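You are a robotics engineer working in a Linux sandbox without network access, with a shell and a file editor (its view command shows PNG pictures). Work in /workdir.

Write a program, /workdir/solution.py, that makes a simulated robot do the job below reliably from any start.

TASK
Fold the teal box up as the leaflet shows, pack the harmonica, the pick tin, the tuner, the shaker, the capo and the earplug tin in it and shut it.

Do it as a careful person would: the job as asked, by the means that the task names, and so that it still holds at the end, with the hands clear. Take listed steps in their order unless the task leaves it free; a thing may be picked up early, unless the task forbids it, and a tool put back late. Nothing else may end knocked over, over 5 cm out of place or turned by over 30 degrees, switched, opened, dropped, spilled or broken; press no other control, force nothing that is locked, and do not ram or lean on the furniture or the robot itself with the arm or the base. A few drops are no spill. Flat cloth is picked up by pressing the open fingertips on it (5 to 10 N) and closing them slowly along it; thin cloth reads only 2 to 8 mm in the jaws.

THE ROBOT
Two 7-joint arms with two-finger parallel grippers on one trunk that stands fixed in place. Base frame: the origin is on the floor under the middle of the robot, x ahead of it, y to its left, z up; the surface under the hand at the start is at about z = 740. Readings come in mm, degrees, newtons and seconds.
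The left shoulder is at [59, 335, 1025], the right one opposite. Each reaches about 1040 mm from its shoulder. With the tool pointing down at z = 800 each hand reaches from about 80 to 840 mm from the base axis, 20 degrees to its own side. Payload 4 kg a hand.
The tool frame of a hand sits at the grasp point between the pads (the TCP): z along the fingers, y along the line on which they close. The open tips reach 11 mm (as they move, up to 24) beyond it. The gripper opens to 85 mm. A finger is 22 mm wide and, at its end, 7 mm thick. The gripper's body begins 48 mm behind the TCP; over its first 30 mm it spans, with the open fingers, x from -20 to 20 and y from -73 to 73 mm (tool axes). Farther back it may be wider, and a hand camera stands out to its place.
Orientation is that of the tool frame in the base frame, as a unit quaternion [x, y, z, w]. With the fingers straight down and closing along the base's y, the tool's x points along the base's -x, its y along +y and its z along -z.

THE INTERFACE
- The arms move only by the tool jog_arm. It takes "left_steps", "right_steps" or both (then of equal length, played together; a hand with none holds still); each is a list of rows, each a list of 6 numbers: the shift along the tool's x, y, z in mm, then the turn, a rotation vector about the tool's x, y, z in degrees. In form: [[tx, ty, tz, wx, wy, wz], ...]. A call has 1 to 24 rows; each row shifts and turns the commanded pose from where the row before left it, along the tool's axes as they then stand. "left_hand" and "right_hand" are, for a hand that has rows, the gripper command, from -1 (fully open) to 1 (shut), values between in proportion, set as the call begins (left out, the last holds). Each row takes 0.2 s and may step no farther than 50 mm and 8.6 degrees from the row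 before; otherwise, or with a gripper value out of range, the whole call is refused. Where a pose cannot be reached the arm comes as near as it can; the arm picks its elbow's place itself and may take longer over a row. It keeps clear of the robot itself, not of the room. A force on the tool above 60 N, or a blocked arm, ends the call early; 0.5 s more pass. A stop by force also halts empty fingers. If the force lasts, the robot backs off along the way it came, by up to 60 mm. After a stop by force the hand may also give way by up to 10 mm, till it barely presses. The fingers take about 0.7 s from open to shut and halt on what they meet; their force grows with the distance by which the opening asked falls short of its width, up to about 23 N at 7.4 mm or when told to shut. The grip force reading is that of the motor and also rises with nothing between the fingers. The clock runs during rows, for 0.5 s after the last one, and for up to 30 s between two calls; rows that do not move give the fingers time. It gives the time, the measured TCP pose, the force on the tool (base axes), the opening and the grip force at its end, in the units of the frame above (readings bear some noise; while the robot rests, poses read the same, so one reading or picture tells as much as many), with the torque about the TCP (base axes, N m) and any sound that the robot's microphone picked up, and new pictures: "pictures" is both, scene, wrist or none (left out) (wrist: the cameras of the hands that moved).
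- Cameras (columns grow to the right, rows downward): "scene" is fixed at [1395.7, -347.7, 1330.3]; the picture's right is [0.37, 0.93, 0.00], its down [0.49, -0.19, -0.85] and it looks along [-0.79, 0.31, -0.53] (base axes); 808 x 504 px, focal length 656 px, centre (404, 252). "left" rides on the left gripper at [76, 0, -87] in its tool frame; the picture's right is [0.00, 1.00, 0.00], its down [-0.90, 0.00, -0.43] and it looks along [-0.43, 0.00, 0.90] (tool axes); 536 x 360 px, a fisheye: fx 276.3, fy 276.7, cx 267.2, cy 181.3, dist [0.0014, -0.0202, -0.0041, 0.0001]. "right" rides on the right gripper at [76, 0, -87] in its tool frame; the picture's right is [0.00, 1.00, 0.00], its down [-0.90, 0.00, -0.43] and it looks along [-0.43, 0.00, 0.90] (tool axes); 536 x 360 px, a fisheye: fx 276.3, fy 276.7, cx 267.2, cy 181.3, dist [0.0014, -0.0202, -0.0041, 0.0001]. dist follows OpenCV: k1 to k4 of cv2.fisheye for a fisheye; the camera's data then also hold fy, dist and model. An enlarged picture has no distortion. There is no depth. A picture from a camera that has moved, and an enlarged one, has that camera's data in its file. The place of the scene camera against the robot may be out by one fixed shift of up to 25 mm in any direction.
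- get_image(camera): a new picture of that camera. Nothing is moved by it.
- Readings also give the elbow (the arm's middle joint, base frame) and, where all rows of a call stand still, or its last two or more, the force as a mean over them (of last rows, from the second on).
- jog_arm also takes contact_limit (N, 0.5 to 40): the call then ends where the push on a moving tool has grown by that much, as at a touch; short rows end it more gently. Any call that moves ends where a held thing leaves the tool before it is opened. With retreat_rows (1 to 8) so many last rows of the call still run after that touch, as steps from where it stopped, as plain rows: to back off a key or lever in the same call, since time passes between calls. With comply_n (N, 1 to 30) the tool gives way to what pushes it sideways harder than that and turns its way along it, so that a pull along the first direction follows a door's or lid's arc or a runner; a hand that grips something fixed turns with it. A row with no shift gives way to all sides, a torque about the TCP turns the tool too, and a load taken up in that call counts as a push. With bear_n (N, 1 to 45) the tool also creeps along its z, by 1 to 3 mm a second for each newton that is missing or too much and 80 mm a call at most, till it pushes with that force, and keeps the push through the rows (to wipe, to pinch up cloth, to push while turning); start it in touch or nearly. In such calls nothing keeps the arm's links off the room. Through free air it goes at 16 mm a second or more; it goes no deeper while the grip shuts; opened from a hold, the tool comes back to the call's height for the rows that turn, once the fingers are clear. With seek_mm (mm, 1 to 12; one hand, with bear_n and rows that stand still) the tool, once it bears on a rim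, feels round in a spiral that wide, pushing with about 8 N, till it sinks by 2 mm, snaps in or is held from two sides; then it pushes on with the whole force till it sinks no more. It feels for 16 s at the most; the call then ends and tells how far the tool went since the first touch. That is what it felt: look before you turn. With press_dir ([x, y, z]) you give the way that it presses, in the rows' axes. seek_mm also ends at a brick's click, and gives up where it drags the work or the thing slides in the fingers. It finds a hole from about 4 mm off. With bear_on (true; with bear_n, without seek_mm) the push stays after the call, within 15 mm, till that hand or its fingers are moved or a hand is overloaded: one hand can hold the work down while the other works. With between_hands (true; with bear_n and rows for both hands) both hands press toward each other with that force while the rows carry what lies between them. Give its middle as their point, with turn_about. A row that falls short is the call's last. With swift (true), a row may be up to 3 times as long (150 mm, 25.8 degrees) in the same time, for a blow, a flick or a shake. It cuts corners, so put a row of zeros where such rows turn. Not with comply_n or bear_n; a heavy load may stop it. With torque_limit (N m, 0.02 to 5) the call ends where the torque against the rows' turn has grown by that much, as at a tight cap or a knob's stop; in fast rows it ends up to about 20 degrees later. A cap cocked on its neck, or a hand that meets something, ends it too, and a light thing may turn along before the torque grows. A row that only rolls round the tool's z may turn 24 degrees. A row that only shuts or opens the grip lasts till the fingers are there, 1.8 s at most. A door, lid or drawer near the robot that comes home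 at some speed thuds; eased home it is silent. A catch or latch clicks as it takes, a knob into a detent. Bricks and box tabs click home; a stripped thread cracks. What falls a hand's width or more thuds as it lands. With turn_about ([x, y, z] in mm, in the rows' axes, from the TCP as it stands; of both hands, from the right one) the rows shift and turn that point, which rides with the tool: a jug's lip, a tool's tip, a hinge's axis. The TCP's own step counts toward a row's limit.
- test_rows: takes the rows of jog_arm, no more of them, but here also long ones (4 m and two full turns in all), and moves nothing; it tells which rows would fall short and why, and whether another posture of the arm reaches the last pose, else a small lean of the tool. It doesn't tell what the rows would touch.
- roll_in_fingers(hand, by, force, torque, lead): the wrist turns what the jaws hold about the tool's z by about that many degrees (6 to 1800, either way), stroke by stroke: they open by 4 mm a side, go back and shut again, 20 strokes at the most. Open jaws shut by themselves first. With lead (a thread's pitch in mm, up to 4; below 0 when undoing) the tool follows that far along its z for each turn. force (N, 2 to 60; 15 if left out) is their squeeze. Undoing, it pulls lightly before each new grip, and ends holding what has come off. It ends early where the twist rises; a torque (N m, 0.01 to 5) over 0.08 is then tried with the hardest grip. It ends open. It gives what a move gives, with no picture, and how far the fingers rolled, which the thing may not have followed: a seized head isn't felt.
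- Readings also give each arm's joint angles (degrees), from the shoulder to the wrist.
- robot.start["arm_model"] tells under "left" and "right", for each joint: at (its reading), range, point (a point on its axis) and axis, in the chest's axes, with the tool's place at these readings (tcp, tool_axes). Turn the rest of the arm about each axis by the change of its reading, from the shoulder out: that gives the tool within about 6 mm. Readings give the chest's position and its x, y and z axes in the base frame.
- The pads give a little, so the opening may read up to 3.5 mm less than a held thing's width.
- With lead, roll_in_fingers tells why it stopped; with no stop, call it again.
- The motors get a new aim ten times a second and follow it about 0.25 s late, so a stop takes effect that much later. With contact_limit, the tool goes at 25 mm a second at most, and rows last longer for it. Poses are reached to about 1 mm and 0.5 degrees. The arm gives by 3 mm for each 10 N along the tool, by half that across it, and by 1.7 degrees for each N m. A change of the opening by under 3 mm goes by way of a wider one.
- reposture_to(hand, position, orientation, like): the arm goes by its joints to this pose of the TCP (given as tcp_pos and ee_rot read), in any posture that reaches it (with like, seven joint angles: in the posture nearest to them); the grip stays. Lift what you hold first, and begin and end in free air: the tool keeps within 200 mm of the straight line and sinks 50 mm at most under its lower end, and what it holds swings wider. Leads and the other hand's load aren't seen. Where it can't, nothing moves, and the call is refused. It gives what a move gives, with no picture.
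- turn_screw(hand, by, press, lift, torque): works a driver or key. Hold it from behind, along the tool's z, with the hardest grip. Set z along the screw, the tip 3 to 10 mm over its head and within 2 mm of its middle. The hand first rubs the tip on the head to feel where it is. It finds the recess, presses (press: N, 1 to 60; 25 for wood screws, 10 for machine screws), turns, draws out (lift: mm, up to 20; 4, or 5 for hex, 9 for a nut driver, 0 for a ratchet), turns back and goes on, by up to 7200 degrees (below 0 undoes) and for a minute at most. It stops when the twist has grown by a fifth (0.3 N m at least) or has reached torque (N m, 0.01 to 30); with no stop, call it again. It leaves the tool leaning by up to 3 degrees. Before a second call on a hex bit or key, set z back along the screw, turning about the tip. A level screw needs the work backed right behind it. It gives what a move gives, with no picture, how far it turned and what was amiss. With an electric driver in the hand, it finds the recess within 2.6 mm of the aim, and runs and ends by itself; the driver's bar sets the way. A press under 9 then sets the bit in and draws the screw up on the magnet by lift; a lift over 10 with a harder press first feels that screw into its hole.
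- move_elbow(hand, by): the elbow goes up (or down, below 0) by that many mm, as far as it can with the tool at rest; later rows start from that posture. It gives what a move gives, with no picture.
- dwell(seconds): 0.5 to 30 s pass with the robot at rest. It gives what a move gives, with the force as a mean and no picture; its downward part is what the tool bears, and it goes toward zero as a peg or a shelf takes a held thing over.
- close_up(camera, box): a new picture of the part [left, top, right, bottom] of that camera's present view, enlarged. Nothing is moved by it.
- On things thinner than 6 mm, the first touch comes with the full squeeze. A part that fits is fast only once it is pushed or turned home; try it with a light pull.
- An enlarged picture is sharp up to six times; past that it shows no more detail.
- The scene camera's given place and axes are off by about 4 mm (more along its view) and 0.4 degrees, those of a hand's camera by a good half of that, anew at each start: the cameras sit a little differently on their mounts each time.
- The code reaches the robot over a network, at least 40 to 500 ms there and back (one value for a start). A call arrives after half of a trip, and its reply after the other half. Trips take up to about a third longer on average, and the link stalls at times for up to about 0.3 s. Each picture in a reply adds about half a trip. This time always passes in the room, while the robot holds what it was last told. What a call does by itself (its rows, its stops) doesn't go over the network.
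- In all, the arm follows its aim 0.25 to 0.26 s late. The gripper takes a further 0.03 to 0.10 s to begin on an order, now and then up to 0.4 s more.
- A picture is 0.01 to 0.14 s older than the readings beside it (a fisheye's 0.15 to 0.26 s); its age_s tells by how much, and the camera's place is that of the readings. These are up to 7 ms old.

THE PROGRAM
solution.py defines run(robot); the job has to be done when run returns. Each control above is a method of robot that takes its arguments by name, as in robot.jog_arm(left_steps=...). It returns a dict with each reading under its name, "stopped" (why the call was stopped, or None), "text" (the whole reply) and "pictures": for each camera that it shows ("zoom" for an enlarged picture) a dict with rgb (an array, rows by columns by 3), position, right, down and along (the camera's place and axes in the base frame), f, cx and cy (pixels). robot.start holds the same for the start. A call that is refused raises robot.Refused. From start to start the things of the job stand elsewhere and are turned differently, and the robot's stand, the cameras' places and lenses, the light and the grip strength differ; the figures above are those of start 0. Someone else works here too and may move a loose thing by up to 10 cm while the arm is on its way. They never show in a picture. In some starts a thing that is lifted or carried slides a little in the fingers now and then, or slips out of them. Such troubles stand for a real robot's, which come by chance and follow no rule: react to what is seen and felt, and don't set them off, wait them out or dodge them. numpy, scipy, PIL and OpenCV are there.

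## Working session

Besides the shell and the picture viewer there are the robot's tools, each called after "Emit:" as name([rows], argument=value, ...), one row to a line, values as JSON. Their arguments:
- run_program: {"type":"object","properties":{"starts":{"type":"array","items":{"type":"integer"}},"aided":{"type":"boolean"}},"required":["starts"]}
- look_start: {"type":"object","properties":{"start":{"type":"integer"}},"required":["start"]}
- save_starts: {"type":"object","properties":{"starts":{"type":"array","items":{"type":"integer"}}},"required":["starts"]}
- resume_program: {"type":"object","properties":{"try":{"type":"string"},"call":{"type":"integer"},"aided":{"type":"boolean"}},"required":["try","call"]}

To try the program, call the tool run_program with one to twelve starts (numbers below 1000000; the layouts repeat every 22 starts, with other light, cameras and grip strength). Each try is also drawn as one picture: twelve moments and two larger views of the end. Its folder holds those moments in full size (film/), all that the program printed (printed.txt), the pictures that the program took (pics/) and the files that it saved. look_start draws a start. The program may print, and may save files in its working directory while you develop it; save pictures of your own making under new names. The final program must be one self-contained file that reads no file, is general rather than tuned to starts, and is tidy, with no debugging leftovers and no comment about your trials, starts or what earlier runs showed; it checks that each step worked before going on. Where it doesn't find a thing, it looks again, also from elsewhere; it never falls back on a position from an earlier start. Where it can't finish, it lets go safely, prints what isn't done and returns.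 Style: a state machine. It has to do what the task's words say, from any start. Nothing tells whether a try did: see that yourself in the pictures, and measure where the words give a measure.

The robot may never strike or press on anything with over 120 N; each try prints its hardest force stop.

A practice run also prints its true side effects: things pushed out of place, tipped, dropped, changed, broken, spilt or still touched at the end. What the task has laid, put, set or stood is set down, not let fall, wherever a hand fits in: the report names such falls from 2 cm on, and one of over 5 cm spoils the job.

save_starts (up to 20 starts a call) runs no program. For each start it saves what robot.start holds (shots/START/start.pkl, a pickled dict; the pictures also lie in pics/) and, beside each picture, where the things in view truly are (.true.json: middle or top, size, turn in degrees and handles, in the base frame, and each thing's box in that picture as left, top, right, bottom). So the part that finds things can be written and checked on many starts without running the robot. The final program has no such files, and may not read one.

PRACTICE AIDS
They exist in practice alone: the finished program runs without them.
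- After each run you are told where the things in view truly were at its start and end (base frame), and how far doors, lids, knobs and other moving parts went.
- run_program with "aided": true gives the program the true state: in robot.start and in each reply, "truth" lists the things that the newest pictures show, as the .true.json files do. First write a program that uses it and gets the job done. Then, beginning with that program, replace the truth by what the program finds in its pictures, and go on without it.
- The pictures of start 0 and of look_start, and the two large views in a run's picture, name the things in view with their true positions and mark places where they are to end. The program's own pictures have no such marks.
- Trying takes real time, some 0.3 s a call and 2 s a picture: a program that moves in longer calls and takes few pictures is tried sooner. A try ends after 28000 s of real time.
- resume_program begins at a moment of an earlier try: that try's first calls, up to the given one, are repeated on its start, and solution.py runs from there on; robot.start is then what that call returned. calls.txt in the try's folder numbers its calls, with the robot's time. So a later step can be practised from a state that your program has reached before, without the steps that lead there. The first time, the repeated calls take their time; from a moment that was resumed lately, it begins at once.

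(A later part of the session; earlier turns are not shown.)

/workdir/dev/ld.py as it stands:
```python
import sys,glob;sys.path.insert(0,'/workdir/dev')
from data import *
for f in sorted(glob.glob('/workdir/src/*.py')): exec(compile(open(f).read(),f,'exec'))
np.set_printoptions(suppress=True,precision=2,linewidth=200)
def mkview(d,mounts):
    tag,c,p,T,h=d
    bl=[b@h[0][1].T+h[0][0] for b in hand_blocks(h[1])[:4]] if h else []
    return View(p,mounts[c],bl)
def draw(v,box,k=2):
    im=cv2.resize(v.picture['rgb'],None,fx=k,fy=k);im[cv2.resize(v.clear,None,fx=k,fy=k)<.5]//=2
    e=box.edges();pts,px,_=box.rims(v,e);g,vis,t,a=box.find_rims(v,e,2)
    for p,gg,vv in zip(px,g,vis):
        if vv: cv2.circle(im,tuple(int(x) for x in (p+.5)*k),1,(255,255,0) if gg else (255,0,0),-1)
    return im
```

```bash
        """Pins the box down with one hand. Gives the other hand."""
        arm = getattr(self, hold.hand)
        if self.holding is not hold:
            self.release()
            away = min(hold.point[1] - 190 * arm.side, 285)
            self.approach(self.other(arm), (0, away, 120), pointing(0), opening=0)
            self.approach(arm, hold.point + 25 * Z, hold.axes, opening=0)
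            arm.settle(self.box.pose(hold.point + 6 * Z, hold.axes), within=1.5)
            arm.press(hold.force, arm.plumb() + 0.17 * (hold.point[2] > CARD) * self.box.axes @ Y, wait=1.2, bear_on=True)
            arm.sync()
            self.holding = hold
            if arm.force[2] < 0.5 * hold.force:
                raise Failed(f"the {arm.name} hand does not bear on the box")
            self.look()
        return self.other(arm)

    def release(self):
        if self.holding:
            arm, self.holding = getattr(self, self.holding.hand), None
            arm.sync()
            arm.shift(-25 * arm.plumb(), step=8)
            arm.shift(50 * Z)

    def let_go(self):
        """Sets down what is carried and lifts both hands clear, the one that holds the box last."""
        carrying, self.carrying = self.carrying, None
        if carrying and carrying[0].opening > 10:
            arm, pose = carrying
            arm.travel(shifted(pose, 25 * Z), step=25)
            arm.follow([pose], contact_limit=10)
        for arm in sorted(self.arms, key=lambda arm: bool(self.holding) and self.holding.hand == arm.name):
            arm.sync()
            if self.holding and self.holding.hand == arm.name:
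                self.release()
            if arm.aim.place[2] < TABLE + 200:
                if 4 < arm.opening < 70:
                    arm.grip(arm.opening + 10)
                arm.shift(-40 * arm.aim.axes[:, 2], step=10)
                arm.shift(130 * Z, step=25)
E
cat > src/h_find.py <<'E'
# ---------------------------------------------------------------- finding the box and the things

STATIONS = [(430, 170, 390, 10), (680, 150, 390, 32), (560, 130, 300, 5), (340, 150, 300, 0)]  # x, y, height, lean


def tour(cell):
    """Looks over the table from one station after the other, giving all the views so far at each."""
    views = []
    for x, y, height, lean in STATIONS:
        for arm in sorted(cell.arms, key=lambda arm: -arm.side * (arm.pose.place[1] - cell.midline)):
            place = vec(x, cell.midline - lean + arm.side * y, TABLE + height)
            arm.travel(Pose(place, pointing(0, lean, 180)), 280, opening=85)
        if not views:
            cell.scene = cell.view("scene")
        views = (views or [cell.scene]) + [cell.view(arm.name) for arm in cell.arms]
        yield views


def calibrate(cell, views):
    """Fits the cameras' mounts to the flat blank, seen by each hand from three sides."""
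    x, y, _ = cell.box.place
    views = list(views)
    for arm in cell.arms:
        cell.rest(cell.other(arm))
        for heading, height in ((-80, 170), (0, 260), (80, 170)):
            arm.travel(Pose(vec(min(x, 600) - 20, y + 50, TABLE + height), pointing(heading, 15, 180)), 150)
            views.append(cell.view(arm.name))
    if cell.box.fit(views, spans=(12, 8, 4, 2, 2), calibrate=True) < 0.6:
        raise Failed("the blank's edges do not fit the pictures")


def spot_things(cell, views):
    """Finds the things that are not packed yet. Tells whether the views show them all."""
    allowed, missing = cell.table.margin(MAP) > 8, False
    for name in sorted(KINDS, key=lambda name: name == "harmonica"):
        if name not in cell.packed:
            thing = find_thing(name, views, allowed, cell.things.get(name))
            if not thing:
                missing = True
                continue
            cell.things[name] = thing
        thing = cell.things[name]
        allowed = allowed & (gap_between(rectangle(1, 1), thing.outline(), MAP) > 4)
    return not missing


def survey(cell):
    for arm in cell.arms[::-1]:
        arm.sync()
        arm.shift((TABLE + 380 - arm.aim.place[2]) * Z)
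        arm.reposture(Pose(vec(430, 170 * arm.side, TABLE + 390), pointing(0, 10, 180)))
    for views in itertools.islice(tour(cell), 1, None):
        cell.box = find_blank(views[1:])
        if cell.box:
            cell.box.fit(views[1:], spans=(14, 8, 4))
            cell.box.fit(views, spans=(24, 12, 8, 4), calibrate=True)
            cell.table = Table(views, cell.box)
            if len(cell.table.borders) >= 3 and spot_things(cell, views):
                cell.place = choose_place(cell.table, cell.things.values(), cell.arms)
                return calibrate(cell, views)
    raise Failed("the blank, the table's edges or some of the things are not to be seen")


def look_again(cell):
    for views in tour(cell):
        if cell.box.track(views, list(PANELS)[1:]) and spot_things(cell, views):
            return
    raise Failed("the box or some of the things are not to be seen")
E
cat > src/i_handle.py <<'E'
# ---------------------------------------------------------------- moving the things

CARRY = 92                      # the TCP's height at which a held thing passes over the box's walls


def in_box(cell, thing):
    return cell.box["front wall"] > 80 and gap_between(laid(INSIDE, *cell.box.place), thing.outline()) < -12


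def obstacles_for(cell, thing, inside=False):
    """The outlines that a thing and the fingers around it have to keep clear of."""
    if inside:
        parts = [laid(rectangle(*size), u, v, 0) for size, u, v in (
            ((20, 170), 102, 0), ((20, 170), -102, 0), ((220, 20), 0, -71), ((220, 20), 0, 74))]
    elif cell.box["front wall"] > 80:
        parts = [mirrored([(118, -93), (118, 295)])]
    else:
        parts = [FLAT_OUTLINE * (0.85, 0.9)]
    others = [other.outline() for other in cell.things.values() if other.name != thing.name]
    return others + [laid(part, *cell.box.place) for part in parts]


def plan_grasp(cell, thing, arms):
    """The hand, pose and opening that take a thing from above with room for the fingers, or None."""
    inside = in_box(cell, thing)
    obstacles, options = obstacles_for(cell, thing, inside), []
    for arm, yaw, play in itertools.product(arms, range(0, 180, 15) if thing.round else thing.place[2:], (24, 14, 8)):
        place = vec(*thing.place[:2], yaw)
        pose, gap = grip_pose(arm, thing, place, CARD * inside), clearance(finger_outline(thing, place, play), obstacles)
        if gap > -1 and arm.reaches(pose):
            merit = play + min(gap, 8) - abs(arm.stretch(pose) - 430) / 60 - arm.twist(pose) / 60
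            options.append((merit, (arm, pose, grip_width(thing) + play)))
    return max(options, key=lambda option: option[0], default=(0, None))[1]


def recheck(cell, arm, thing, reach=12, swing=18):
    """Looks at a thing from the hand over it. Gives how far it lies from where it was thought to be."""
    before, views = thing.place, [cell.view(arm.name)]
    if not thing.fit(views, reach, swing).seen or norm(thing.place[:2] - before[:2]) > reach:
        arm.shift(-110 * arm.aim.axes[:, 2], wait=0.4)
        around = vec(*before[:2], TABLE) + corners_of((-160, 160), (-160, 160), [0])
        allowed = (np.linalg.norm(MAP - before[:2], axis=2) < 170) & (cell.table.margin(MAP) > 8)
        found = find_thing(thing.name, [cell.view(arm.name), cell.scene_view(around)], allowed, thing)
        if not found:
            raise Failed(f"the {thing.name} is not where it was")
        thing.place, thing.size = found.place, found.size
        return np.inf
    return norm(thing.place[:2] - before[:2]) + 0.5 * abs(wrap(thing.place[2] - before[2], 180))


def slide(cell, thing):
    """Slides a thing one stroke nearer to where it can be picked up, with the shut fingers on its top."""
    stroke = np.r_[plan_stroke(thing, obstacles_for(cell, thing, in_box(cell, thing)), cell.table, cell.arms), 0]

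    def touch(arm, lean):
        outward = bearing(thing.middle - arm.shoulder)
        top = thing.middle + thing.size[2] / 2 * Z - 2 * unit(stroke)
        return pose_at(top, pointing(outward, lean, outward + 180), (-11, 0, TIP[2]))

    arms = sorted(cell.arms, key=lambda arm: norm(thing.middle + stroke / 2 - arm.shoulder))
    ways = [(arm, lean) for lean in range(10, 71, 5) for arm in arms
            if arm.reaches(touch(arm, lean)) and arm.reaches(shifted(touch(arm, lean), stroke))]
    if not ways:
        raise Failed(f"the {thing.name} is out of reach")
    arm, lean = ways[0]
    cell.rest(cell.other(arm))
    arm.travel(shifted(touch(arm, lean), 45 * Z), travel_height(arm, thing), opening=70)
    if recheck(cell, arm, thing, 16, 45) < 30:
        arm.follow([shifted(touch(arm, lean), 20 * Z)], wait=0.4)
        if recheck(cell, arm, thing) < 8:
            arm.follow([shifted(touch(arm, lean), 6 * Z)], step=4, opening=0)
            arm.press(6, arm.plumb(), wait=1.0)
            arm.press(6, arm.plumb(), [shifted(arm.aim, stroke)], step=7)
            arm.sync()
            arm.shift(30 * Z, step=15)
            thing.place = thing.place + stroke


def travel_height(arm, thing):
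    return 60 if norm((arm.pose.place - thing.middle)[:2]) < 50 else 130


def pick_up(cell, thing, arms):
    """Takes a thing off the table, first sliding it to a better spot if need be. Gives the hand."""
    for _ in range(12):
        grasp = plan_grasp(cell, thing, arms)
        if not grasp:
            slide(cell, thing)
            arms = cell.arms
            continue
        arm, pose, opening = grasp
        cell.rest(cell.other(arm))
        arm.travel(shifted(pose, 60 * Z), travel_height(arm, thing), opening=opening)
        if recheck(cell, arm, thing, 16, 45) > 30 or not (grasp := plan_grasp(cell, thing, [arm])):
            continue
        arm.follow([shifted(grasp[1], (thing.size[2] + 4) * Z)], step=20, opening=grasp[2], wait=0.4)
        if recheck(cell, arm, thing) > 6 or not (grasp := plan_grasp(cell, thing, [arm])):
            continue
        pose = grasp[1]
        arm.sync()
        if not arm.follow([shifted(pose, thing.size[2] * Z), pose], contact_limit=8):
            arm.grip(0)
            if -5 < arm.opening - grip_width(thing) < 3:
                cell.carrying = arm, pose
                arm.shift(12 * Z, step=6)
                return arm
            arm.grip(grasp[2])
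        arm.shift(60 * Z, step=20)
    raise Failed(f"the {thing.name} could not be picked up")


def set_down(cell, arm, thing, place, foot):
    """Carries the held thing to a place, allowing for how it sits in the fingers, and lets go once it stands."""
    pose = grip_pose(arm, thing, place, foot)
    arm.travel(shifted(pose, 26 * Z), CARRY if foot else 65, step=25)
    held = Thing(thing.name, (*arm.pose.place[:2], place[2]), thing.size, foot + 26).fit([cell.view(arm.name)], 12, 2)
    if arm.opening < grip_width(thing) - 6:
        raise Failed(f"the {thing.name} slipped out of the fingers")
    if held.seen:
        pose = shifted(pose, -pose.axes[:, 0] * ((held.middle - arm.pose.place) @ pose.axes[:, 0]))
    arm.sync()
    arm.follow([shifted(pose, 24 * Z), shifted(pose, -1.5 * Z)], contact_limit=10)
    if arm.pose.place[2] > pose.place[2] + 13:
        raise Failed(f"the {thing.name} met something on its way down")
    arm.grip(grip_width(thing) + 7)
    cell.carrying = None
    thing.place, thing.foot = place, foot
    arm.follow([shifted(pose, 30 * Z), shifted(pose, 75 * Z)], step=15)
    arm.shift(25 * Z, opening=70, wait=0.4)
    if recheck(cell, arm, thing) > 12:
        raise Failed(f"the {thing.name} did not stay where it was put")


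def sweep(cell):
    """The outlines that the blank covers on its way to where it is folded, and the zone of that work."""
    start = vec(*cell.box.place)
    way = [laid(FLAT_OUTLINE, *(start + k * (cell.place - start))) for k in (0.25, 0.5, 0.75)]
    return way + [laid(WORK_ZONE, *cell.place)]


def parking_place(cell, arm, thing):
    """The nearest place out of the way where this hand can put a thing down, with its cost."""
    others = [other.outline() for other in cell.things.values() if other is not thing]
    keep_off, options = sweep(cell) + [laid(FLAT_OUTLINE, *cell.box.place)], []
    spots = GRID[within_reach(arm, GRID) & (cell.table.margin(GRID) > 25) & (cell.table.margin(GRID + (0, 55)) > 0)]
    for yaw in range(0, 180, 15):
        outline = thing.outline((0, 0, yaw))
        lack = ((20 - cell.table.margin(spots[:, None] + outline).min(1)).clip(0)
                + (8 - clearance(outline, keep_off, spots)).clip(0) + (26 - clearance(outline, others, spots)).clip(0))
        cost = np.linalg.norm(spots - thing.place[:2], axis=1) + 0.3 * abs(wrap(yaw - thing.place[2], 180)) + 40 * lack
        options.append((cost.min(), (*spots[cost.argmin()], yaw)))
    return min(options)


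def make_room(cell):
    for _ in range(2 * len(KINDS)):
        in_the_way = [thing for thing in cell.things.values() if clearance(thing.outline(), sweep(cell)) < 0]
        if not in_the_way:
            return
        moves = [(parking_place(cell, arm, thing)[0] + 1000 * (not plan_grasp(cell, thing, [arm])), thing, arm)
                 for thing in in_the_way for arm in cell.arms]
        _, thing, arm = min(moves, key=lambda move: move[0])
        arm = pick_up(cell, thing, [arm])
        set_down(cell, arm, thing, vec(*parking_place(cell, arm, thing)[1]), 0)
    raise Failed("things still lie in the way")


def free_slot(cell, thing):
    """The thing's own place in the box or, if something lies there, the nearest free one."""
    u, v, turn = SLOTS[thing.name]
    shifts = corners_of(range(-150, 151, 2), range(-100, 101, 2))
    shifts = shifts[(abs(shifts + (u, v)) < (75, 45)).all(1)]
    spots, obstacles, options = laid(shifts + (u, v), *cell.box.place), obstacles_for(cell, thing, True), []
    for extra in (0, 90):
        place = (0, 0, cell.box["yaw"] + turn + extra)
        gap = np.minimum(clearance(thing.outline(place), obstacles, spots) - 2,
                         clearance(finger_outline(thing, place, 6), obstacles, spots))
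        cost = np.linalg.norm(shifts, axis=1) + extra / 3 + 5 * (-gap).clip(0) ** 2
        options.append((cost.min(), gap[cost.argmin()], (*spots[cost.argmin()], place[2])))
    _, gap, place = min(options)
    if gap < -3:
        raise Failed(f"there is no room in the box for the {thing.name}")
    return vec(*place)


def pack(cell):
    cell.release()
    for name in SLOTS:
        if name not in cell.packed:
            thing = cell.things[name]
            arm = pick_up(cell, thing, cell.arms)
            arm.travel(shifted(grip_pose(arm, thing, free_slot(cell, thing), CARD), 60 * Z), CARRY, step=25)
            cell.look()
            set_down(cell, arm, thing, free_slot(cell, thing), CARD)
            cell.packed.add(name)
    cell.rest(cell.left)
    cell.approach(cell.right, (-60, 0, 120), pointing(0), opening=85)
    views = [cell.view("right")]
    cell.packed = {name for name, thing in cell.things.items() if thing.fit(views, 8, 9).seen and in_box(cell, thing)}
    if len(cell.packed) < len(KINDS):
        raise Failed("not to be seen in the box: " + ", ".join(KINDS.keys() - cell.packed))
E
cat > src/j_fold.py <<'E'
# ---------------------------------------------------------------- folding

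UPRIGHT = pointing(0)
CROSSWISE = pointing(-90)
HOLD_FOR_SIDES = Hold("left", vec(0, 45, CARD), pointing(0, 22, 90), 35)
HOLD_FOR_BACK_EARS = Hold("right", vec(0, -35, CARD), pointing(0, 22, -90), 30)
HOLD_FOR_FRONT = Hold("left", vec(0, 25, CARD), pointing(90, 20, 90), 35)
HOLD_FOR_FLAPS = Hold("right", vec(0, 175, CARD), pointing(0, 35, -90), 35)
RAISED = 17                     # from this angle on, a fingertip fits under a panel


def centre(cell):
    """Slides the flat blank under both hands to where they reach all of it."""
    grips = {cell.left: ((0, 200, 7), pointing(0, 10, 90)), cell.right: ((0, -40, 7), pointing(0, 10, -90))}
    for attempt in range(5):
        for arm in sorted(cell.arms, key=lambda arm: arm.pose.place[2]):
            arm.travel(shifted(cell.box.pose(*grips[arm]), 80 * Z), opening=0)
        cell.look()
        start = vec(*cell.box.place)
        miss = cell.place - start
        if (abs(miss) < vec(7, 6, 2.5) * (1 + attempt / 4)).all():
            return
        make_room(cell)
        move_together({arm: [shifted(cell.box.pose(*grips[arm]), h * Z) for h in (45, 15, 3, 0)] for arm in grips})
        move_together({arm: [arm.aim] * 4 for arm in grips}, bear_n=8)
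        count = int(np.clip((norm(miss[:2]) + 3.5 * abs(miss[2])) / 7, 6, MAX_ROWS))
        stages = [Box(*(start + (k + 1) / count * miss)) for k in range(count)]
        sunk = {arm: (arm.aim.place - cell.box.pose(*grips[arm]).place) * Z for arm in grips}
        move_together({arm: [shifted(box.pose(*grips[arm]), sunk[arm]) for box in stages] for arm in grips}, bear_n=8)
        move_together({arm: [shifted(arm.aim, h * Z) for h in (8, 20, 50, 85)] for arm in grips})
        cell.box = stages[-1]
    raise Failed("the blank does not follow the hands")


def crease(cell, hold, name, least, fold, *arguments):
    """Works on a crease until its panel stays up at `least` degrees or more."""
    for _ in range(3):
        if cell.box[name] < least:
            fold(cell, cell.hold(hold), *arguments)
            cell.look(name)
    if cell.box[name] < least:
        raise Failed(f"the {name} springs back to {cell.box[name]:.0f} degrees")


def lift_edge(cell, arm, hinge, outward, width, axes, force, stages=(15, 35, 55), run_up=0):
    """Raises a flat panel by friction: the fingers push its edge toward the crease and go up on an arc."""
    def ray(angle):
        c, s = cos_sin(angle)
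        return cell.box.axes @ (c * outward + s * Z)

    beside = vec(*hinge, 4) + (width + 18) * outward
    cell.descend(arm, beside + run_up * outward, axes)
    cell.trace(arm, [beside], axes)
    arm.settle(cell.box.pose(beside, axes))
    if not arm.shift(-6 * Z, step=1, contact_limit=2):
        arm.shift(1.5 * Z)
    arm.press(force, -ray(0), [shifted(arm.aim, 0.3 * Z)], wait=1.0)
    for start, end in zip((0, *stages), stages):
        arc = [shifted(arm.aim, width * (ray(angle) - ray(start))) for angle in np.linspace(start, end, 7)[1:]]
        arm.press(force, -ray((start + end) / 2), arc)
    arm.sync()
    arm.shift(0.8 * width * ray(0) + 8 * Z, step=12)
    arm.sync()


def fold_side(cell, arm, s):
    """Bends a side wall well past upright and keeps it there until the crease has set."""
    if cell.box[SIDES[s] + " side"] < RAISED:
        lift_edge(cell, arm, (96.5 * s, 10), s * X, 47.2, UPRIGHT, 14)
    else:
        cell.descend(arm, (160 * s, 10, 8), UPRIGHT)
    way = np.array([(160, 10, 8), (125, -5, 10), (105, -20, 25), (95, -20, 28), (70, -20, 34)]) * (s, 1, 1)
    cell.trace(arm, way, UPRIGHT, wait=6.0)
    cell.trace(arm, [(95 * s, -20, 32), (130 * s, -20, 28), (130 * s, -20, 85)], UPRIGHT, wait=0.2)


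def fold_ear(cell, arm, s, end, farthest):
    """Sweeps an ear round the corner of the box (end: -1 at the front, 1 at the back)."""
    def behind(angle, height, gap=0):
        c, n = cos_sin(angle)
        radius, offset = 44 - 2 * end, min(11 * abs(c) + 8.8 * n * (angle > 20) + 1.5, 14) + gap
        point = (s * (97.5 - radius * n + offset * c), end * (68.2 + radius * c + offset * n), height)
        return point, pointing(0, s * 5 * max(0, 1 - angle / 90))

    cell.descend(arm, *behind(0, 13, gap=24))
    angles = np.linspace(0, farthest, farthest // 9 + 1)
    heights = np.interp(angles, (0, 60, 128), (13, 11, 5.5))
    arm.follow([cell.box.pose(*behind(*spot)) for spot in zip(angles, heights)], 15, wait=2.6)
    arm.follow([cell.box.pose(*behind(angle, 5.5)) for angle in range(farthest - 18, 45, -20)], 15)
    arm.follow([cell.box.pose(*behind(45, 85))], wait=0.2)


def straighten_side(cell, arm, s):
    cell.descend(arm, (140 * s, -10, 30), UPRIGHT)
    cell.trace(arm, [(109 * s, -10, 30), (109 * s, -10, 30), (130 * s, -10, 30)], UPRIGHT, step=6)
    arm.shift(60 * Z, wait=0.2)


def sides(cell):
    for s, name in SIDES.items():
        crease(cell, HOLD_FOR_SIDES, name + " side", 70, fold_side, s)


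def ears(cell):
    for s in (1, -1):
        crease(cell, HOLD_FOR_SIDES, SIDES[s] + " front ear", 62, fold_ear, s, -1, 128)
    for s in (1, -1):
        crease(cell, HOLD_FOR_BACK_EARS, SIDES[s] + " back ear", 74, fold_ear, s, 1, 152)


def roll_over(cell, arm):
    """Raises the front wall with one finger, rolls its inner half over the ears with the other, and pinches."""
    def straddle(v, w, lean, opening):
        return (0, v, w), pointing(0, lean, -90), (0, opening / 2, tip_length(opening))

    cell.approach(arm, *straddle(-150, 90, 30, 46), opening=46)
    arm.settle(cell.box.pose(*straddle(-150, 32, 55, 46)))
    arm.follow([cell.box.pose(*straddle(v, w, 55, 46)) for v, w in ((-110, 32), (-74, 35))], 8)
    for stage in ((-75, 32, 38, 43), (-77, 29, 24, 39), (-77, 26, 16, 36), (-76, 22, 8, 33),
                  (-74, 14, 0, 28), (-74, 13, 0, 16)):
        for _ in range(4):
            stopped = arm.follow([cell.box.pose(*straddle(*stage))], 4, 4, stage[3], contact_limit=28)
            if "held thing" not in str(stopped):
                break
        if stopped:
            raise Failed("the front wall jams as it is rolled over")
    arm.grip(0)
    thickness = arm.opening
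    arm.grip(30)
    arm.shift(70 * Z)
    if not 5 < thickness < 13:
        raise Failed(f"the rolled front wall is {thickness:.0f} mm thick")


def front_wall(cell):
    box = cell.box
    for s, name in SIDES.items():
        crease(cell, HOLD_FOR_FRONT, name + " side", 73, straighten_side, s)
    arm = cell.hold(HOLD_FOR_FRONT)
    if box["front wall"] < RAISED and box["wall top"] + box["inner wall"] < 45:
        lift_edge(cell, arm, (0, -120), -Y, 49, CROSSWISE, 16)
        cell.trace(arm, [(0, -185, 8), (0, -150, 10), (0, -128, 28), (0, -107, 30)], CROSSWISE, step=8)
        cell.trace(arm, [(0, -125, 35), (0, -165, 35), (0, -165, 85)], CROSSWISE, wait=0.2)
        cell.look("inner wall")
        if box["wall top"] + box["inner wall"] < 45:
            raise Failed("the inner wall did not come up")
    if box["front wall"] < RAISED:
        lift_edge(cell, arm, (0, -71.5), -Y, 50, CROSSWISE, 16, run_up=25)
        arm.shift(40 * Z, wait=0.2)
        cell.look("front wall")
        if box["front wall"] < RAISED:
            raise Failed("the front wall did not come up")
    if box["front wall"] < 80:
        roll_over(cell, arm)
    cell.approach(arm, (0, -67, 62), CROSSWISE, opening=0)
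    arm.settle(arm.aim)
    arm.press(25, -Z, wait=1.6)
    arm.sync()
    height = box.local(arm.pose.place)[2] - TIP[2]
    arm.shift(60 * Z, step=20, wait=0.2)
    box.state.update({name: 90.0 for name in PANELS if name.endswith(("side", "front ear", "front wall", "top", "inner wall"))})
    cell.look("front wall")
    if box["front wall"] < 82 or not 45 < height < 54:
        raise Failed("the front wall's tabs are not home")


def fold_wing(cell, arm, s):
    """Presses a wing flat on the lid for as long as leaves it leaning in a little."""
    axes, again = pointing(0, 10 - 10 * s, 180), cell.box[SIDES[s] + " wing"] > 70
    if cell.box[SIDES[s] + " wing"] < RAISED:
        lift_edge(cell, arm, (91.9 * s, 192), s * X, 38.8, UPRIGHT, 13, (20, 50))
    else:
        cell.descend(arm, (145 * s, 192, 7), UPRIGHT)
    cell.trace(arm, [(145 * s, 192, 7), (122 * s, 192, 8), (102 * s, 192, 22)], UPRIGHT, step=15)
    v = 205 + 5 * s
    cell.trace(arm, [(84 * s, v, 24), (70 * s, v, 18), (68 * s, v, 5)], axes, step=25, wait=2.0 if again else 3.0 - 0.6 * s)
    cell.trace(arm, [(72 * s, v, 25), (92 * s, v, 32), (112 * s, v, 32), (112 * s, v, 85)], axes, step=18, wait=0.2)


def fold_flap(cell, arm):
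    """Bends the flap only to upright, so that it keeps the spring that later holds the lid shut."""
    if cell.box["flap"] < RAISED:
        lift_edge(cell, arm, (0, 251.6), Y, 38.4, CROSSWISE, 15, (20, 50))
    else:
        cell.descend(arm, (0, 304, 7), CROSSWISE)
    cell.trace(arm, [(0, 304, 7), (0, 282, 8), (0, 262, 22), (0, 255, 24)], CROSSWISE, wait=1.6)
    cell.trace(arm, [(0, 290, 24), (0, 290, 85)], CROSSWISE, step=20, wait=0.2)


def lid_flaps(cell):
    for s, name in SIDES.items():
        crease(cell, HOLD_FOR_BACK_EARS, name + " back ear", 74, fold_ear, s, 1, 152)
    crease(cell, HOLD_FOR_FLAPS, "near wing", 88, fold_wing, -1)
    crease(cell, HOLD_FOR_FLAPS, "flap", 40, fold_flap)
    crease(cell, HOLD_FOR_FLAPS, "far wing", 88, fold_wing, 1)
E
cat > src/k_shut.py <<'E'
# ---------------------------------------------------------------- shutting

HOLD_FOR_LID = Hold("right", vec(0, -75, 50), pointing(-90, 28, -90), 22)
LEADING_EDGE = (-11, 0, TIP[2])
# The fingertip's way (v, w, lean) behind the lid: it raises the lid, slides down to the back wall,
# where a push turns that wall rather than the lid, and then takes both over the box.
RAISE_LID = [(228, 54, 28), (207, 81, 28), (183, 100, 28), (163, 107, 30), (139, 100, 33), (122.5, 20, 35)]
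RAISE_BACK_WALL = [(119, 37, 33), (114.5, 53, 31), (101.5, 69.5, 29), (85, 79, 28), (63, 83.5, 28), (31.5, 80.5, 28),
                   (23, 78.5, 30)]


def ray(angle):
    return vec(0, *cos_sin(angle))


def behind_lid(box, v, w, lean):
    return box.pose((0, v, w), pointing(90, lean, 90), LEADING_EDGE)


def around_flap(box, slope, bend):
    """The open hand with one fingertip on the flap and one on the lid, for a slope of the lid and bend of the flap."""
    tip = vec(0, 71.5, 2) + 47.1 * ray(88) + 133 * ray(slope) + 25 * ray(slope + bend) + 1.5 * ray(slope + bend - 90)
    c, s = cos_sin(bend)
    lean = np.degrees(np.arcsin((25 * s + 1.5 - 1.5 * c) / 45)) - 180 + slope
    return box.pose(tip, pointing(0, lean, -90), (0, 22.5, tip_length(45)))


def loosen_lid(cell, arm):
    """Lifts the flat lid by its flap, so that it stays high enough for the fingers to get behind it."""
    axes, part, hinge = pointing(0, 15, 90), (0, 4.5, TIP[2]), vec(0, 118.6, 2)
    cell.descend(arm, (0, 286, 15), axes, part)
    arm.settle(arm.aim)
    cell.trace(arm, [(0, 252, 15)], axes, part, 8)
    cell.trace(arm, [hinge + 134.5 * ray(angle) for angle in np.linspace(12, 72, 9)], axes, part, 20, wait=0.8)
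    way_back = [hinge + radius * ray(angle) for radius, angle in ((137, 58), (142, 45), (165, 35), (175, 35), (200, 43))]
    cell.trace(arm, way_back, axes, part, 20, wait=0.2)


def bring_lid_over(cell):
    box = cell.box
    if box["back wall"] < RAISED:
        crease(cell, HOLD_FOR_LID, "lid", 22, loosen_lid)
    arm = cell.hold(HOLD_FOR_LID)
    cell.approach(arm, (0, 265, 140), pointing(90))
    arm.follow([behind_lid(box, 256, 48, 5), behind_lid(box, 233, 48, 28)], 20)
    arm.follow([behind_lid(box, *spot) for spot in RAISE_LID], 12, 5)
    arm.follow([behind_lid(box, *spot) for spot in RAISE_BACK_WALL], 7)
    cell.right.sync()
    cell.right.shift(box.axes @ vec(-4, -8, 18), step=6)
    cell.holding = None
    cell.trace(cell.right, [(0, -120, 110)], HOLD_FOR_LID.axes, step=30)
    arm.follow([behind_lid(box, 20.5, 77, 32)], 3, 5)
    cell.trace(cell.right, [(0, -110, 150)], pointing(0, 10, -90), step=45, opening=45, wait=0.2)
    box.state.update({"back wall": 90.0, "lid": 64.0, "near back ear": 90.0, "far back ear": 90.0})
    cell.look("lid")
    if not 145 < box["back wall"] + box["lid"] < 163:
        raise Failed("the lid did not come over the box")


def tuck_flap(cell):
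    """The right hand bends the flap in behind the front wall while the left one backs the box."""
    box, left, right = cell.box, cell.left, cell.right
    right.settle(shifted(around_flap(box, 155, 42), 25 * Z))
    right.follow([around_flap(box, 155, 42)], 8)
    left.follow([behind_lid(box, v, w, 25) for v, w in ((50, 95), (90, 70), (88, 38), (74, 38))], 15)
    right.follow([around_flap(box, 155, bend) for bend in range(50, 121, 10)], 4)
    right.follow([around_flap(box, *stage) for stage in ((160, 119), (164, 117), (167, 114))], 4)
    on_lid = (0, -22.5, tip_length(45))
    right.follow([box.pose((0, v, w), pointing(0, lean, -90), on_lid)
                  for v, w, lean in ((-28, 71, 18), (-34, 66, 8), (-36, 56, 0))], 4)
    cell.trace(right, [(0, -36, 47)], UPRIGHT, on_lid, 2, wait=2.0)
    left.shift(box.axes @ vec(0, 30, 10), step=8)
    right.shift(14 * Z, step=2)
    for arm in cell.arms:
        cell.approach(arm, (0, 170 * arm.side, 150), pointing(0, 15, 90 * arm.side))


def shut(cell):
    cell.look()
    bring_lid_over(cell)
    tuck_flap(cell)
    cell.right.call("dwell", seconds=4)
    cell.box.state.update({"back wall": 89.0, "lid": 91.0, "flap": 90.0})
    cell.look("lid")
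    if cell.box["back wall"] + cell.box["lid"] < 175:
        raise Failed("the lid does not stay shut")
E
cat > src/l_machine.py <<'E'
# ---------------------------------------------------------------- the state machine

State = namedtuple("State", "work goal following recovery")
STATES = {
    "survey": State(survey, "find the box and the things", "make room", None),
    "make room": State(make_room, "move things out of the way", "centre", "look again"),
    "centre": State(centre, "slide the blank within reach", "sides", "clear again"),
    "sides": State(sides, "fold the sides up", "ears", "clear again"),
    "ears": State(ears, "fold the ears in", "front wall", "clear again"),
    "front wall": State(front_wall, "roll the front wall over the ears", "lid flaps", "clear again"),
    "lid flaps": State(lid_flaps, "fold the lid's wings and flap", "pack", "clear again"),
    "pack": State(pack, "pack the things", "shut", "look again"),
    "shut": State(shut, "shut the lid", "done", "look again"),
    "look again": State(look_again, "find the box and the things again", None, None),
    "clear again": State(lambda cell: look_again(cell) or make_room(cell), "make room again", None, None),
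}
ATTEMPTS = 5


def let_go(cell):
    for _ in range(2):
        try:
            return cell.let_go()
        except (Failed, cell.robot.Refused) as trouble:
            print(f"While letting go: {trouble}.")


def run_from(cell, state):
    """Runs the states in turn. A recovery state leads back to the state that failed."""
    pending, failures = state, Counter()
    while state != "done":
        try:
            STATES[state].work(cell)
            state = pending = STATES[state].following or pending
        except (Failed, cell.robot.Refused) as trouble:
            print(f"Trying to {STATES[state].goal}: {trouble}.")
            let_go(cell)
            failures[state] += 1
            if failures[state] == ATTEMPTS:
                break
            state = STATES[state].recovery or state
    return pending


def run(robot):
    state = run_from(Cell(robot), "survey")
    if state == "done":
        print("The box is folded, packed and shut.")
    while state != "done":
        print(f"Not done: {STATES[state].goal}.")
        state = STATES[state].following
E
python - <<'E'
f='/workdir/src/d_things.py';s=open(f).read()
s=s.replace('''def find_thing(name, views, allowed):
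    """Looks for a thing wherever the map `allowed` is set. Gives the best fit, or None."""''','''def find_thing(name, views, allowed, last=None):
    """Looks for a thing where it was last and wherever the map `allowed` is set. Gives it, or None."""''')
s=s.replace('''    fits = [Thing(name, (*MAP[peak], 0)).fit(views, 4 * (kind.size[0] // 12)) for peak in peaks]
    return max(fits, key=lambda thing: thing.score, default=None)''','''    spots = [MAP[peak] for peak in peaks] + ([last.place[:2]] if last else [])
    fits = [Thing(name, (*spot, 0)).fit(views, 4 * (kind.size[0] // 12)) for spot in spots]
    return max((thing for thing in fits if thing.seen), key=lambda thing: thing.score, default=None)''')
open(f,'w').write(s)
f='/workdir/src/c_box.py';s=open(f).read()
s=s.replace('''    def edge_score(''','''    def track(self, views, changed):
        self.fit(views, [name for name in PANELS if self[name] > 3])
        return True

    def edge_score(''')
open(f,'w').write(s)
E
cat > dev/debug.py <<'E'


# ================================================================ development hooks
import pickle, base64, sys, traceback, time, copy
np.set_printoptions(suppress=True, precision=1, linewidth=220)
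class Dbg:
    n = 0; truth = {}; fresh = {}; views = []; looks = []; snaps = []; t = 0; fits = []
LOG = open('log.txt', 'w', buffering=1)
def log(*a): print(f'[{Dbg.n} {Dbg.t:.0f}s]', *a, file=LOG)
KNOWN = ('time', 'stops so far', 'left_', 'right_', 'chest', 'left joints allow', 'right joints allow')
def short(n): return ''.join(w[0] for w in n.replace('wing', 'Wing').split())
def tname(n): return n.replace('teal box ', '').replace('left', 'near').replace('right', 'far').replace('lid ', '')
def where():
    return '/'.join(f'{f.name}' for f in traceback.extract_stack() if f.name not in ('<module>', 'run', 'run_from', 'w', 'g', 'call', 'follow', 'where', 'main') and f.filename == where.__code__.co_filename)
class Rob:
    def __init__(s, r): s.r = r; s.start = r.start; s.Refused = r.Refused
    def __getattr__(s, f):
        def g(**k):
            Dbg.n += 1
            r = getattr(s.r, f)(**k); Dbg.t = r.get('time', Dbg.t)
            for t in r.get('truth') or []: Dbg.truth[tname(t['name'])] = Dbg.fresh[tname(t['name'])] = t
            if f not in ('get_image', 'close_up'):
                ex = [l for l in r['text'].split('\n') if not l.startswith(KNOWN) and 'as much as was asked' not in l]
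                o = ''; c = getattr(Dbg, 'cell', None)
                for h in ('left', 'right'):
                    if h + '_steps' in k and c and c.box:
                        R = Rotation.from_quat(r[h + '_ee_rot']).as_matrix()
                        o += f" {h[0].upper()} tip {c.box.local(vec(*r[h + '_tcp_pos']) + 24 * R[:, 2])} F {vec(*r[h + '_contact_force']) @ c.box.axes} g {r[h + '_gripper_width']:.0f} e {vec(*r[h + '_elbow']).astype(int)}"
                log('  .', where(), ' '.join(o.split()), ('!! ' + ' / '.join(ex)[:300]) if ex else '')
            return r
        return g
_init = View.__init__
def init(s, picture, mount, blocks):
    _init(s, picture, mount, blocks); s.id = len(Dbg.views)
    cam = [c for c, m in Dbg.cell.mounts.items() if m is mount][0]
    Dbg.views.append(dict(n=Dbg.n, cam=cam, pic={k: v for k, v in picture.items() if k != 'rgb'}, blocks=blocks, truth=dict(Dbg.truth), where=where(),
                          jpg=cv2.imencode('.jpg', picture['rgb'], [cv2.IMWRITE_JPEG_QUALITY, 97, cv2.IMWRITE_JPEG_SAMPLING_FACTOR, cv2.IMWRITE_JPEG_SAMPLING_FACTOR_444])[1]))
View.__init__ = init
_track = Box.track
def track(s, views, *a):
    before = dict(s.state); t0 = time.process_time(); ok = _track(s, views, *a); T = {k: t['now'] for k, t in Dbg.fresh.items() if 'now' in t}
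    if 'teal box' in Dbg.fresh:
        b = Dbg.fresh['teal box']; T.update(x=b['centre'][0], y=b['centre'][1], yaw=b['yaw'])
    Dbg.fresh = {}
    Dbg.looks.append(dict(views=[v.id for v in views], args=a, before=before, after=dict(s.state), truth=T, where=where(), n=Dbg.n))
    log('LOOK', where(), f'v{views[0].id}', [short(x) for x in a[0]][:3], ok, f"q {getattr(s, 'share', 0):.2f} {time.process_time() - t0:.1f}s", ' '.join(f"{short(k) if k in PANELS else k}={v:.0f}" + (f"({T[k]:.0f})" if k in T and abs(T[k] - v) > 1.6 else '') for k, v in s.state.items() if abs(v) > 2 or abs(T.get(k, 0)) > 2))
    if OVERRIDE: s.state.update(T); return True
    return ok
Box.track = track
_tfit = Thing.fit
def tfit(s, views, *a):
    b = s.place.copy(); _tfit(s, views, *a); t = Dbg.truth.get(s.name); w = where()
    Dbg.fits.append(dict(name=s.name, before=b, after=s.place.copy(), size=s.size, foot=s.foot, score=s.score, views=[v.id for v in views], truth=t, where=w, args=a))
    if s.seen or 'find_thing' not in w:
        log(' fit', w.replace('/tfit', ''), f'v{views[-1].id}', s.name, s.place, f'{s.score:.2f}', f"err {s.place[:2] - t['centre'][:2]} {wrap(s.place[2] - t['yaw'], 180):.0f} z {t['foot_top_z']} tilt {t['tilt']}" if t else '')
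    return s
Thing.fit = tfit
def snap(cell, name):
    d = dict(box=cell.box and dict(cell.box.state), table=cell.table and dict(cell.table.__dict__), place=cell.place, mounts=cell.mounts, packed=cell.packed,
             things={n: (t.place, t.size, t.foot) for n, t in cell.things.items()}, holding=[k for k, v in globals().items() if v is cell.holding and k.startswith('HOLD')], aims=[tuple(a.aim) for a in cell.arms])
    Dbg.snaps.append((Dbg.n, name, copy.deepcopy(d)))
def wrapped(name, work):
    def w(cell):
        snap(cell, name); log('STATE', name, cell.place)
        if name == STOP or Dbg.fails > MAXFAIL: raise SystemExit
        try: work(cell)
        except (Failed, cell.robot.Refused) as e: log('FAILED', name, e); Dbg.fails += 1; raise
    return w
Dbg.fails = 0
for k, v in STATES.items(): STATES[k] = v._replace(work=wrapped(k, v.work))
def run(robot):
    robot = Rob(robot); state = 'survey'
    if 'left_tcp_pos' not in robot.start: robot.start = robot.dwell(seconds=.5)
    cell = Dbg.cell = Cell(robot)
    try:
        if RESUME:
            _, state, d = pickle.loads(base64.b64decode(RESUME))
            cell.box = Box(0, 0, 0); cell.box.state = d['box']; cell.table = Table.__new__(Table); cell.table.__dict__ = d['table']
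            cell.place, cell.mounts, cell.packed = d['place'], d['mounts'], d['packed']
            cell.things = {n: Thing(n, *t) for n, t in d['things'].items()}; cell.holding = globals()[d['holding'][0]] if d['holding'] else None
            for a, p in zip(cell.arms, d['aims']): a.aim = Pose(*p)
            cell.scene = cell.view('scene')
        state = run_from(cell, state); log('END', state); print('END', state)
    except SystemExit: log('END stopped')
    except Exception: log('END crash', traceback.format_exc()); print(traceback.format_exc()[-600:])
    pickle.dump(dict(views=Dbg.views, looks=Dbg.looks, snaps=Dbg.snaps, mounts=cell.mounts, fits=Dbg.fits), open('dbg.pkl', 'wb'))
E
cat > dev/build.py <<'E'
"""python dev/build.py [final] [override] [stop=STATE] [maxfail=N] [resume=RUNDIR:STATE[:k]]"""
import sys,glob,pickle,base64
A=dict((a.split('=')+[1])[:2] for a in sys.argv[1:])
s='\n\n'.join(open(f).read() for f in sorted(glob.glob('/workdir/src/*.py')))
if 'final' not in A:
    res=None
    if 'resume' in A:
        d,st,*k=A['resume'].split(':')
        sn=[x for x in pickle.load(open(f'/workdir/runs/{d}/dbg.pkl','rb'))['snaps'] if x[1]==st][int(k[0]) if k else 0]
        print('resume at call',sn[0]);res=base64.b64encode(pickle.dumps(sn))
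    s+=f"\nOVERRIDE={'override' in A};STOP={A.get('stop')!r};MAXFAIL={A.get('maxfail',99)};RESUME={res!r}\n"+open('/workdir/dev/debug.py').read()
compile(s,'s','exec');open('/workdir/solution.py','w').write(s);print(len(s.split('\n')),'lines')
E
cat > dev/t3.py <<'E'
# offline test of the planners on the 22 layouts
from ld import *
from lay import truth
import time,types
class FR:
    start={'left_ee_rot':[0,1,0,0],'right_ee_rot':[0,1,0,0],'left_tcp_pos':[0,0,0],'right_tcp_pos':[0,0,0]}
ims=[]
for n in range(22):
    T=truth(n);c=Cell(FR);b=T['teal box'];c.box=Box(*b['centre'][:2],b['yaw']);o=vec(*b['centre'][:2])
    c.table=Table.__new__(Table);c.table.origin=o;e=-122 if 11<=n<=14 else -222
    c.table.borders=[(vec(*cos_sin(a)),d) for a,d in ([(-135,167.5),(45,352.5),(135,420),(-45,395)] if n==16 else [(-90,o[1]-e),(90,e+508-o[1]),(180,o[0]-(195 if n==5 else 243))])]
    c.things={k:Thing(k,(*T[k]['centre'][:2],T[k]['yaw'])) for k in KINDS}
    t0=time.time();c.place=choose_place(c.table,c.things.values(),c.arms)
    k=.33;im=np.full((300,300,3),255,np.uint8);px=lambda P:np.int32(np.c_[(P[:,0]-150)*k,(400-P[:,1])*k])
    yy,xx=np.mgrid[:300,:300];im[c.table.margin(np.dstack([xx/k+150,400-yy/k]))<0]=200
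    pl=lambda P,col:cv2.polylines(im,[px(P)],True,col)
    pl(laid(FLAT_OUTLINE,*c.box.place),(0,200,200));pl(laid(WORK_ZONE,*c.place),(0,0,255))
    for t in c.things.values(): pl(t.outline(),(0,0,0))
    out=[]
    def fetch(t):
        for i in range(6):
            if plan_grasp(c,t,c.arms): return
            s=plan_stroke(t,obstacles_for(c,t),c.table,c.arms);pl(np.array([t.place[:2],t.place[:2]+s]),(255,0,0));t.place=t.place+np.r_[s,0];out.append('>'+t.name[:2])
        out.append('STUCK')
    def pick_up(cell,t,arms):
        g=plan_grasp(c,t,arms)
        if not g: fetch(t);g=plan_grasp(c,t,c.arms)
        return g[0]
    def set_down(cell,arm,t,p,f):
        out.append(f'{arm.name[0]}:{t.name[:4]}{parking_place(c,arm,t)[0]:.0f}');pl(np.array([t.place[:2],p[:2]]),(0,160,0));t.place=p;pl(t.outline(),(0,160,0))
    try: make_room(c)
    except Failed as e: out.append(str(e))
    c.box=Box(*c.place);c.box.state['front wall']=90
    for nm in SLOTS:
        t=c.things[nm];fetch(t);t.place=free_slot(c,t);d=c.box.local(t.middle)[:2]-SLOTS[nm][:2]
        if norm(d)>.5: out.append(f'{nm}{d}')
    print(n,c.place,*out,round(time.time()-t0,1));cv2.putText(im,str(n),(3,20),0,.6,0,2);ims.append(im)
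mont(ims,6)
E
cd dev; python t3.py
```

```text
Traceback (most recent call last):
  File "/workdir/dev/t3.py", line 31, in <module>
    try: make_room(c)
         ~~~~~~~~~^^^
  File "/workdir/src/i_handle.py", line 163, in make_room
    arm = pick_up(cell, thing, [arm])
  File "/workdir/src/i_handle.py", line 92, in pick_up
    cell.rest(cell.other(arm))
    ~~~~~~~~~^^^^^^^^^^^^^^^^^
  File "/workdir/src/g_cell.py", line 54, in rest
    arm.travel(pose, 150)
    ~~~~~~~~~~^^^^^^^^^^^
  File "/workdir/src/e_arm.py", line 106, in travel
    self.follow(way + [pose], step, wait=0.2, **options)
    ~~~~~~~~~~~^^^^^^^^^^^^^^^^^^^^^^^^^^^^^^^^^^^^^^^^^
  File "/workdir/src/e_arm.py", line 72, in follow
    reply = self.call("jog_arm", **{self.name + "_steps": rows[first:first + MAX_ROWS]}, **options)
  File "/workdir/src/e_arm.py", line 32, in call
    reply = getattr(self.robot, control)(**arguments)
            ~~~~~~~^^^^^^^^^^^^^^^^^^^^^
AttributeError: type object 'FR' has no attribute 'jog_arm'
```

```bash
cd /workdir/dev; sed -i 's/^    try: make_room(c)/    import ld;ld.pick_up=pick_up;ld.set_down=set_down\n    try: make_room(c)/' t3.py; python t3.py
```

```text
0 [530. -90.   0.] l:tune39 l:harm102 l:pick154 >ca >ca >ea >ea >sh >sh >sh 4.9
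1 [535. -90.   0.] l:harm253 >ca >ca >ea >ea >ea >sh 3.4
2 [530. -90.   0.] l:pick70 l:harm232 >ca >ca >ea >ea >sh >sh >sh 4.0
3 [530. -90.   0.] l:harm36 l:tune55 l:pick84 >ca >ca >ea >ea >sh >sh 4.9
4 [530. -90.   0.] l:harm80 l:tune111 >ca >ca >ca >ca >ca >ea >ea >sh 4.3
5 [530. -90.   0.] l:pick29 r:capo239 >ea >ea >sh 3.9
6 [545. -95.   0.] l:harm32 >ca >ea >ea >sh >sh 3.3
7 [535. -85.  -5.] l:harm63 >ca >ca >ea >ea >sh >sh 3.5
8 [ 555. -100.    0.] l:harm55 >ca >ca >ea >ea >sh >sh 3.6
9 [545. -85.   0.] l:harm85 l:pick146 >ca >ca >ea >ea >sh >sh 4.1
10 [530. -90.   0.] l:pick62 l:harm84 l:tune107 >ca >ca >ca >ea >ea >sh 4.6
11 [500.   5.   0.] l:harm52 l:pick52 r:tune145 >ca >ea >ea >sh >sh >sh 4.5
12 [500.   5.   0.] r:pick67 l:tune97 l:harm118 >ca >ca >ea >ea >sh >sh >sh 4.6
13 [500.   5.   0.] l:pick20 l:harm60 >ea >ea >sh >sh 3.5
14 [500.   5.   0.] r:tune43 l:harm87 l:pick110 >ca >ca >ca >ea >sh 4.3
15 [530. -90.   0.] l:pick27 l:harm98 >ca >ea >sh >sh 3.7
16 [ 530. -145.    0.] l:tune72 l:pick199 l:harm355 >ca >ca >ea >ea >sh 4.5
17 [530. -90.   0.] l:tune55 l:harm78 >ca >ca >ea >ea >sh >sh >sh 4.2
18 [530. -90.   0.] l:harm59 >ca >ea >ea >sh 3.2
19 [535. -90.   0.] l:harm16 >ca >ca >ca >ea >ea >ea >ea >ea >sh 3.8
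20 [530. -90.   0.] l:harm34 l:pick121 >ca >ca >ea >ea >ea >sh >sh 3.9
21 [530. -90.   0.] l:pick95 l:harm301 >ca >ea >ea >sh >sh 3.8
```

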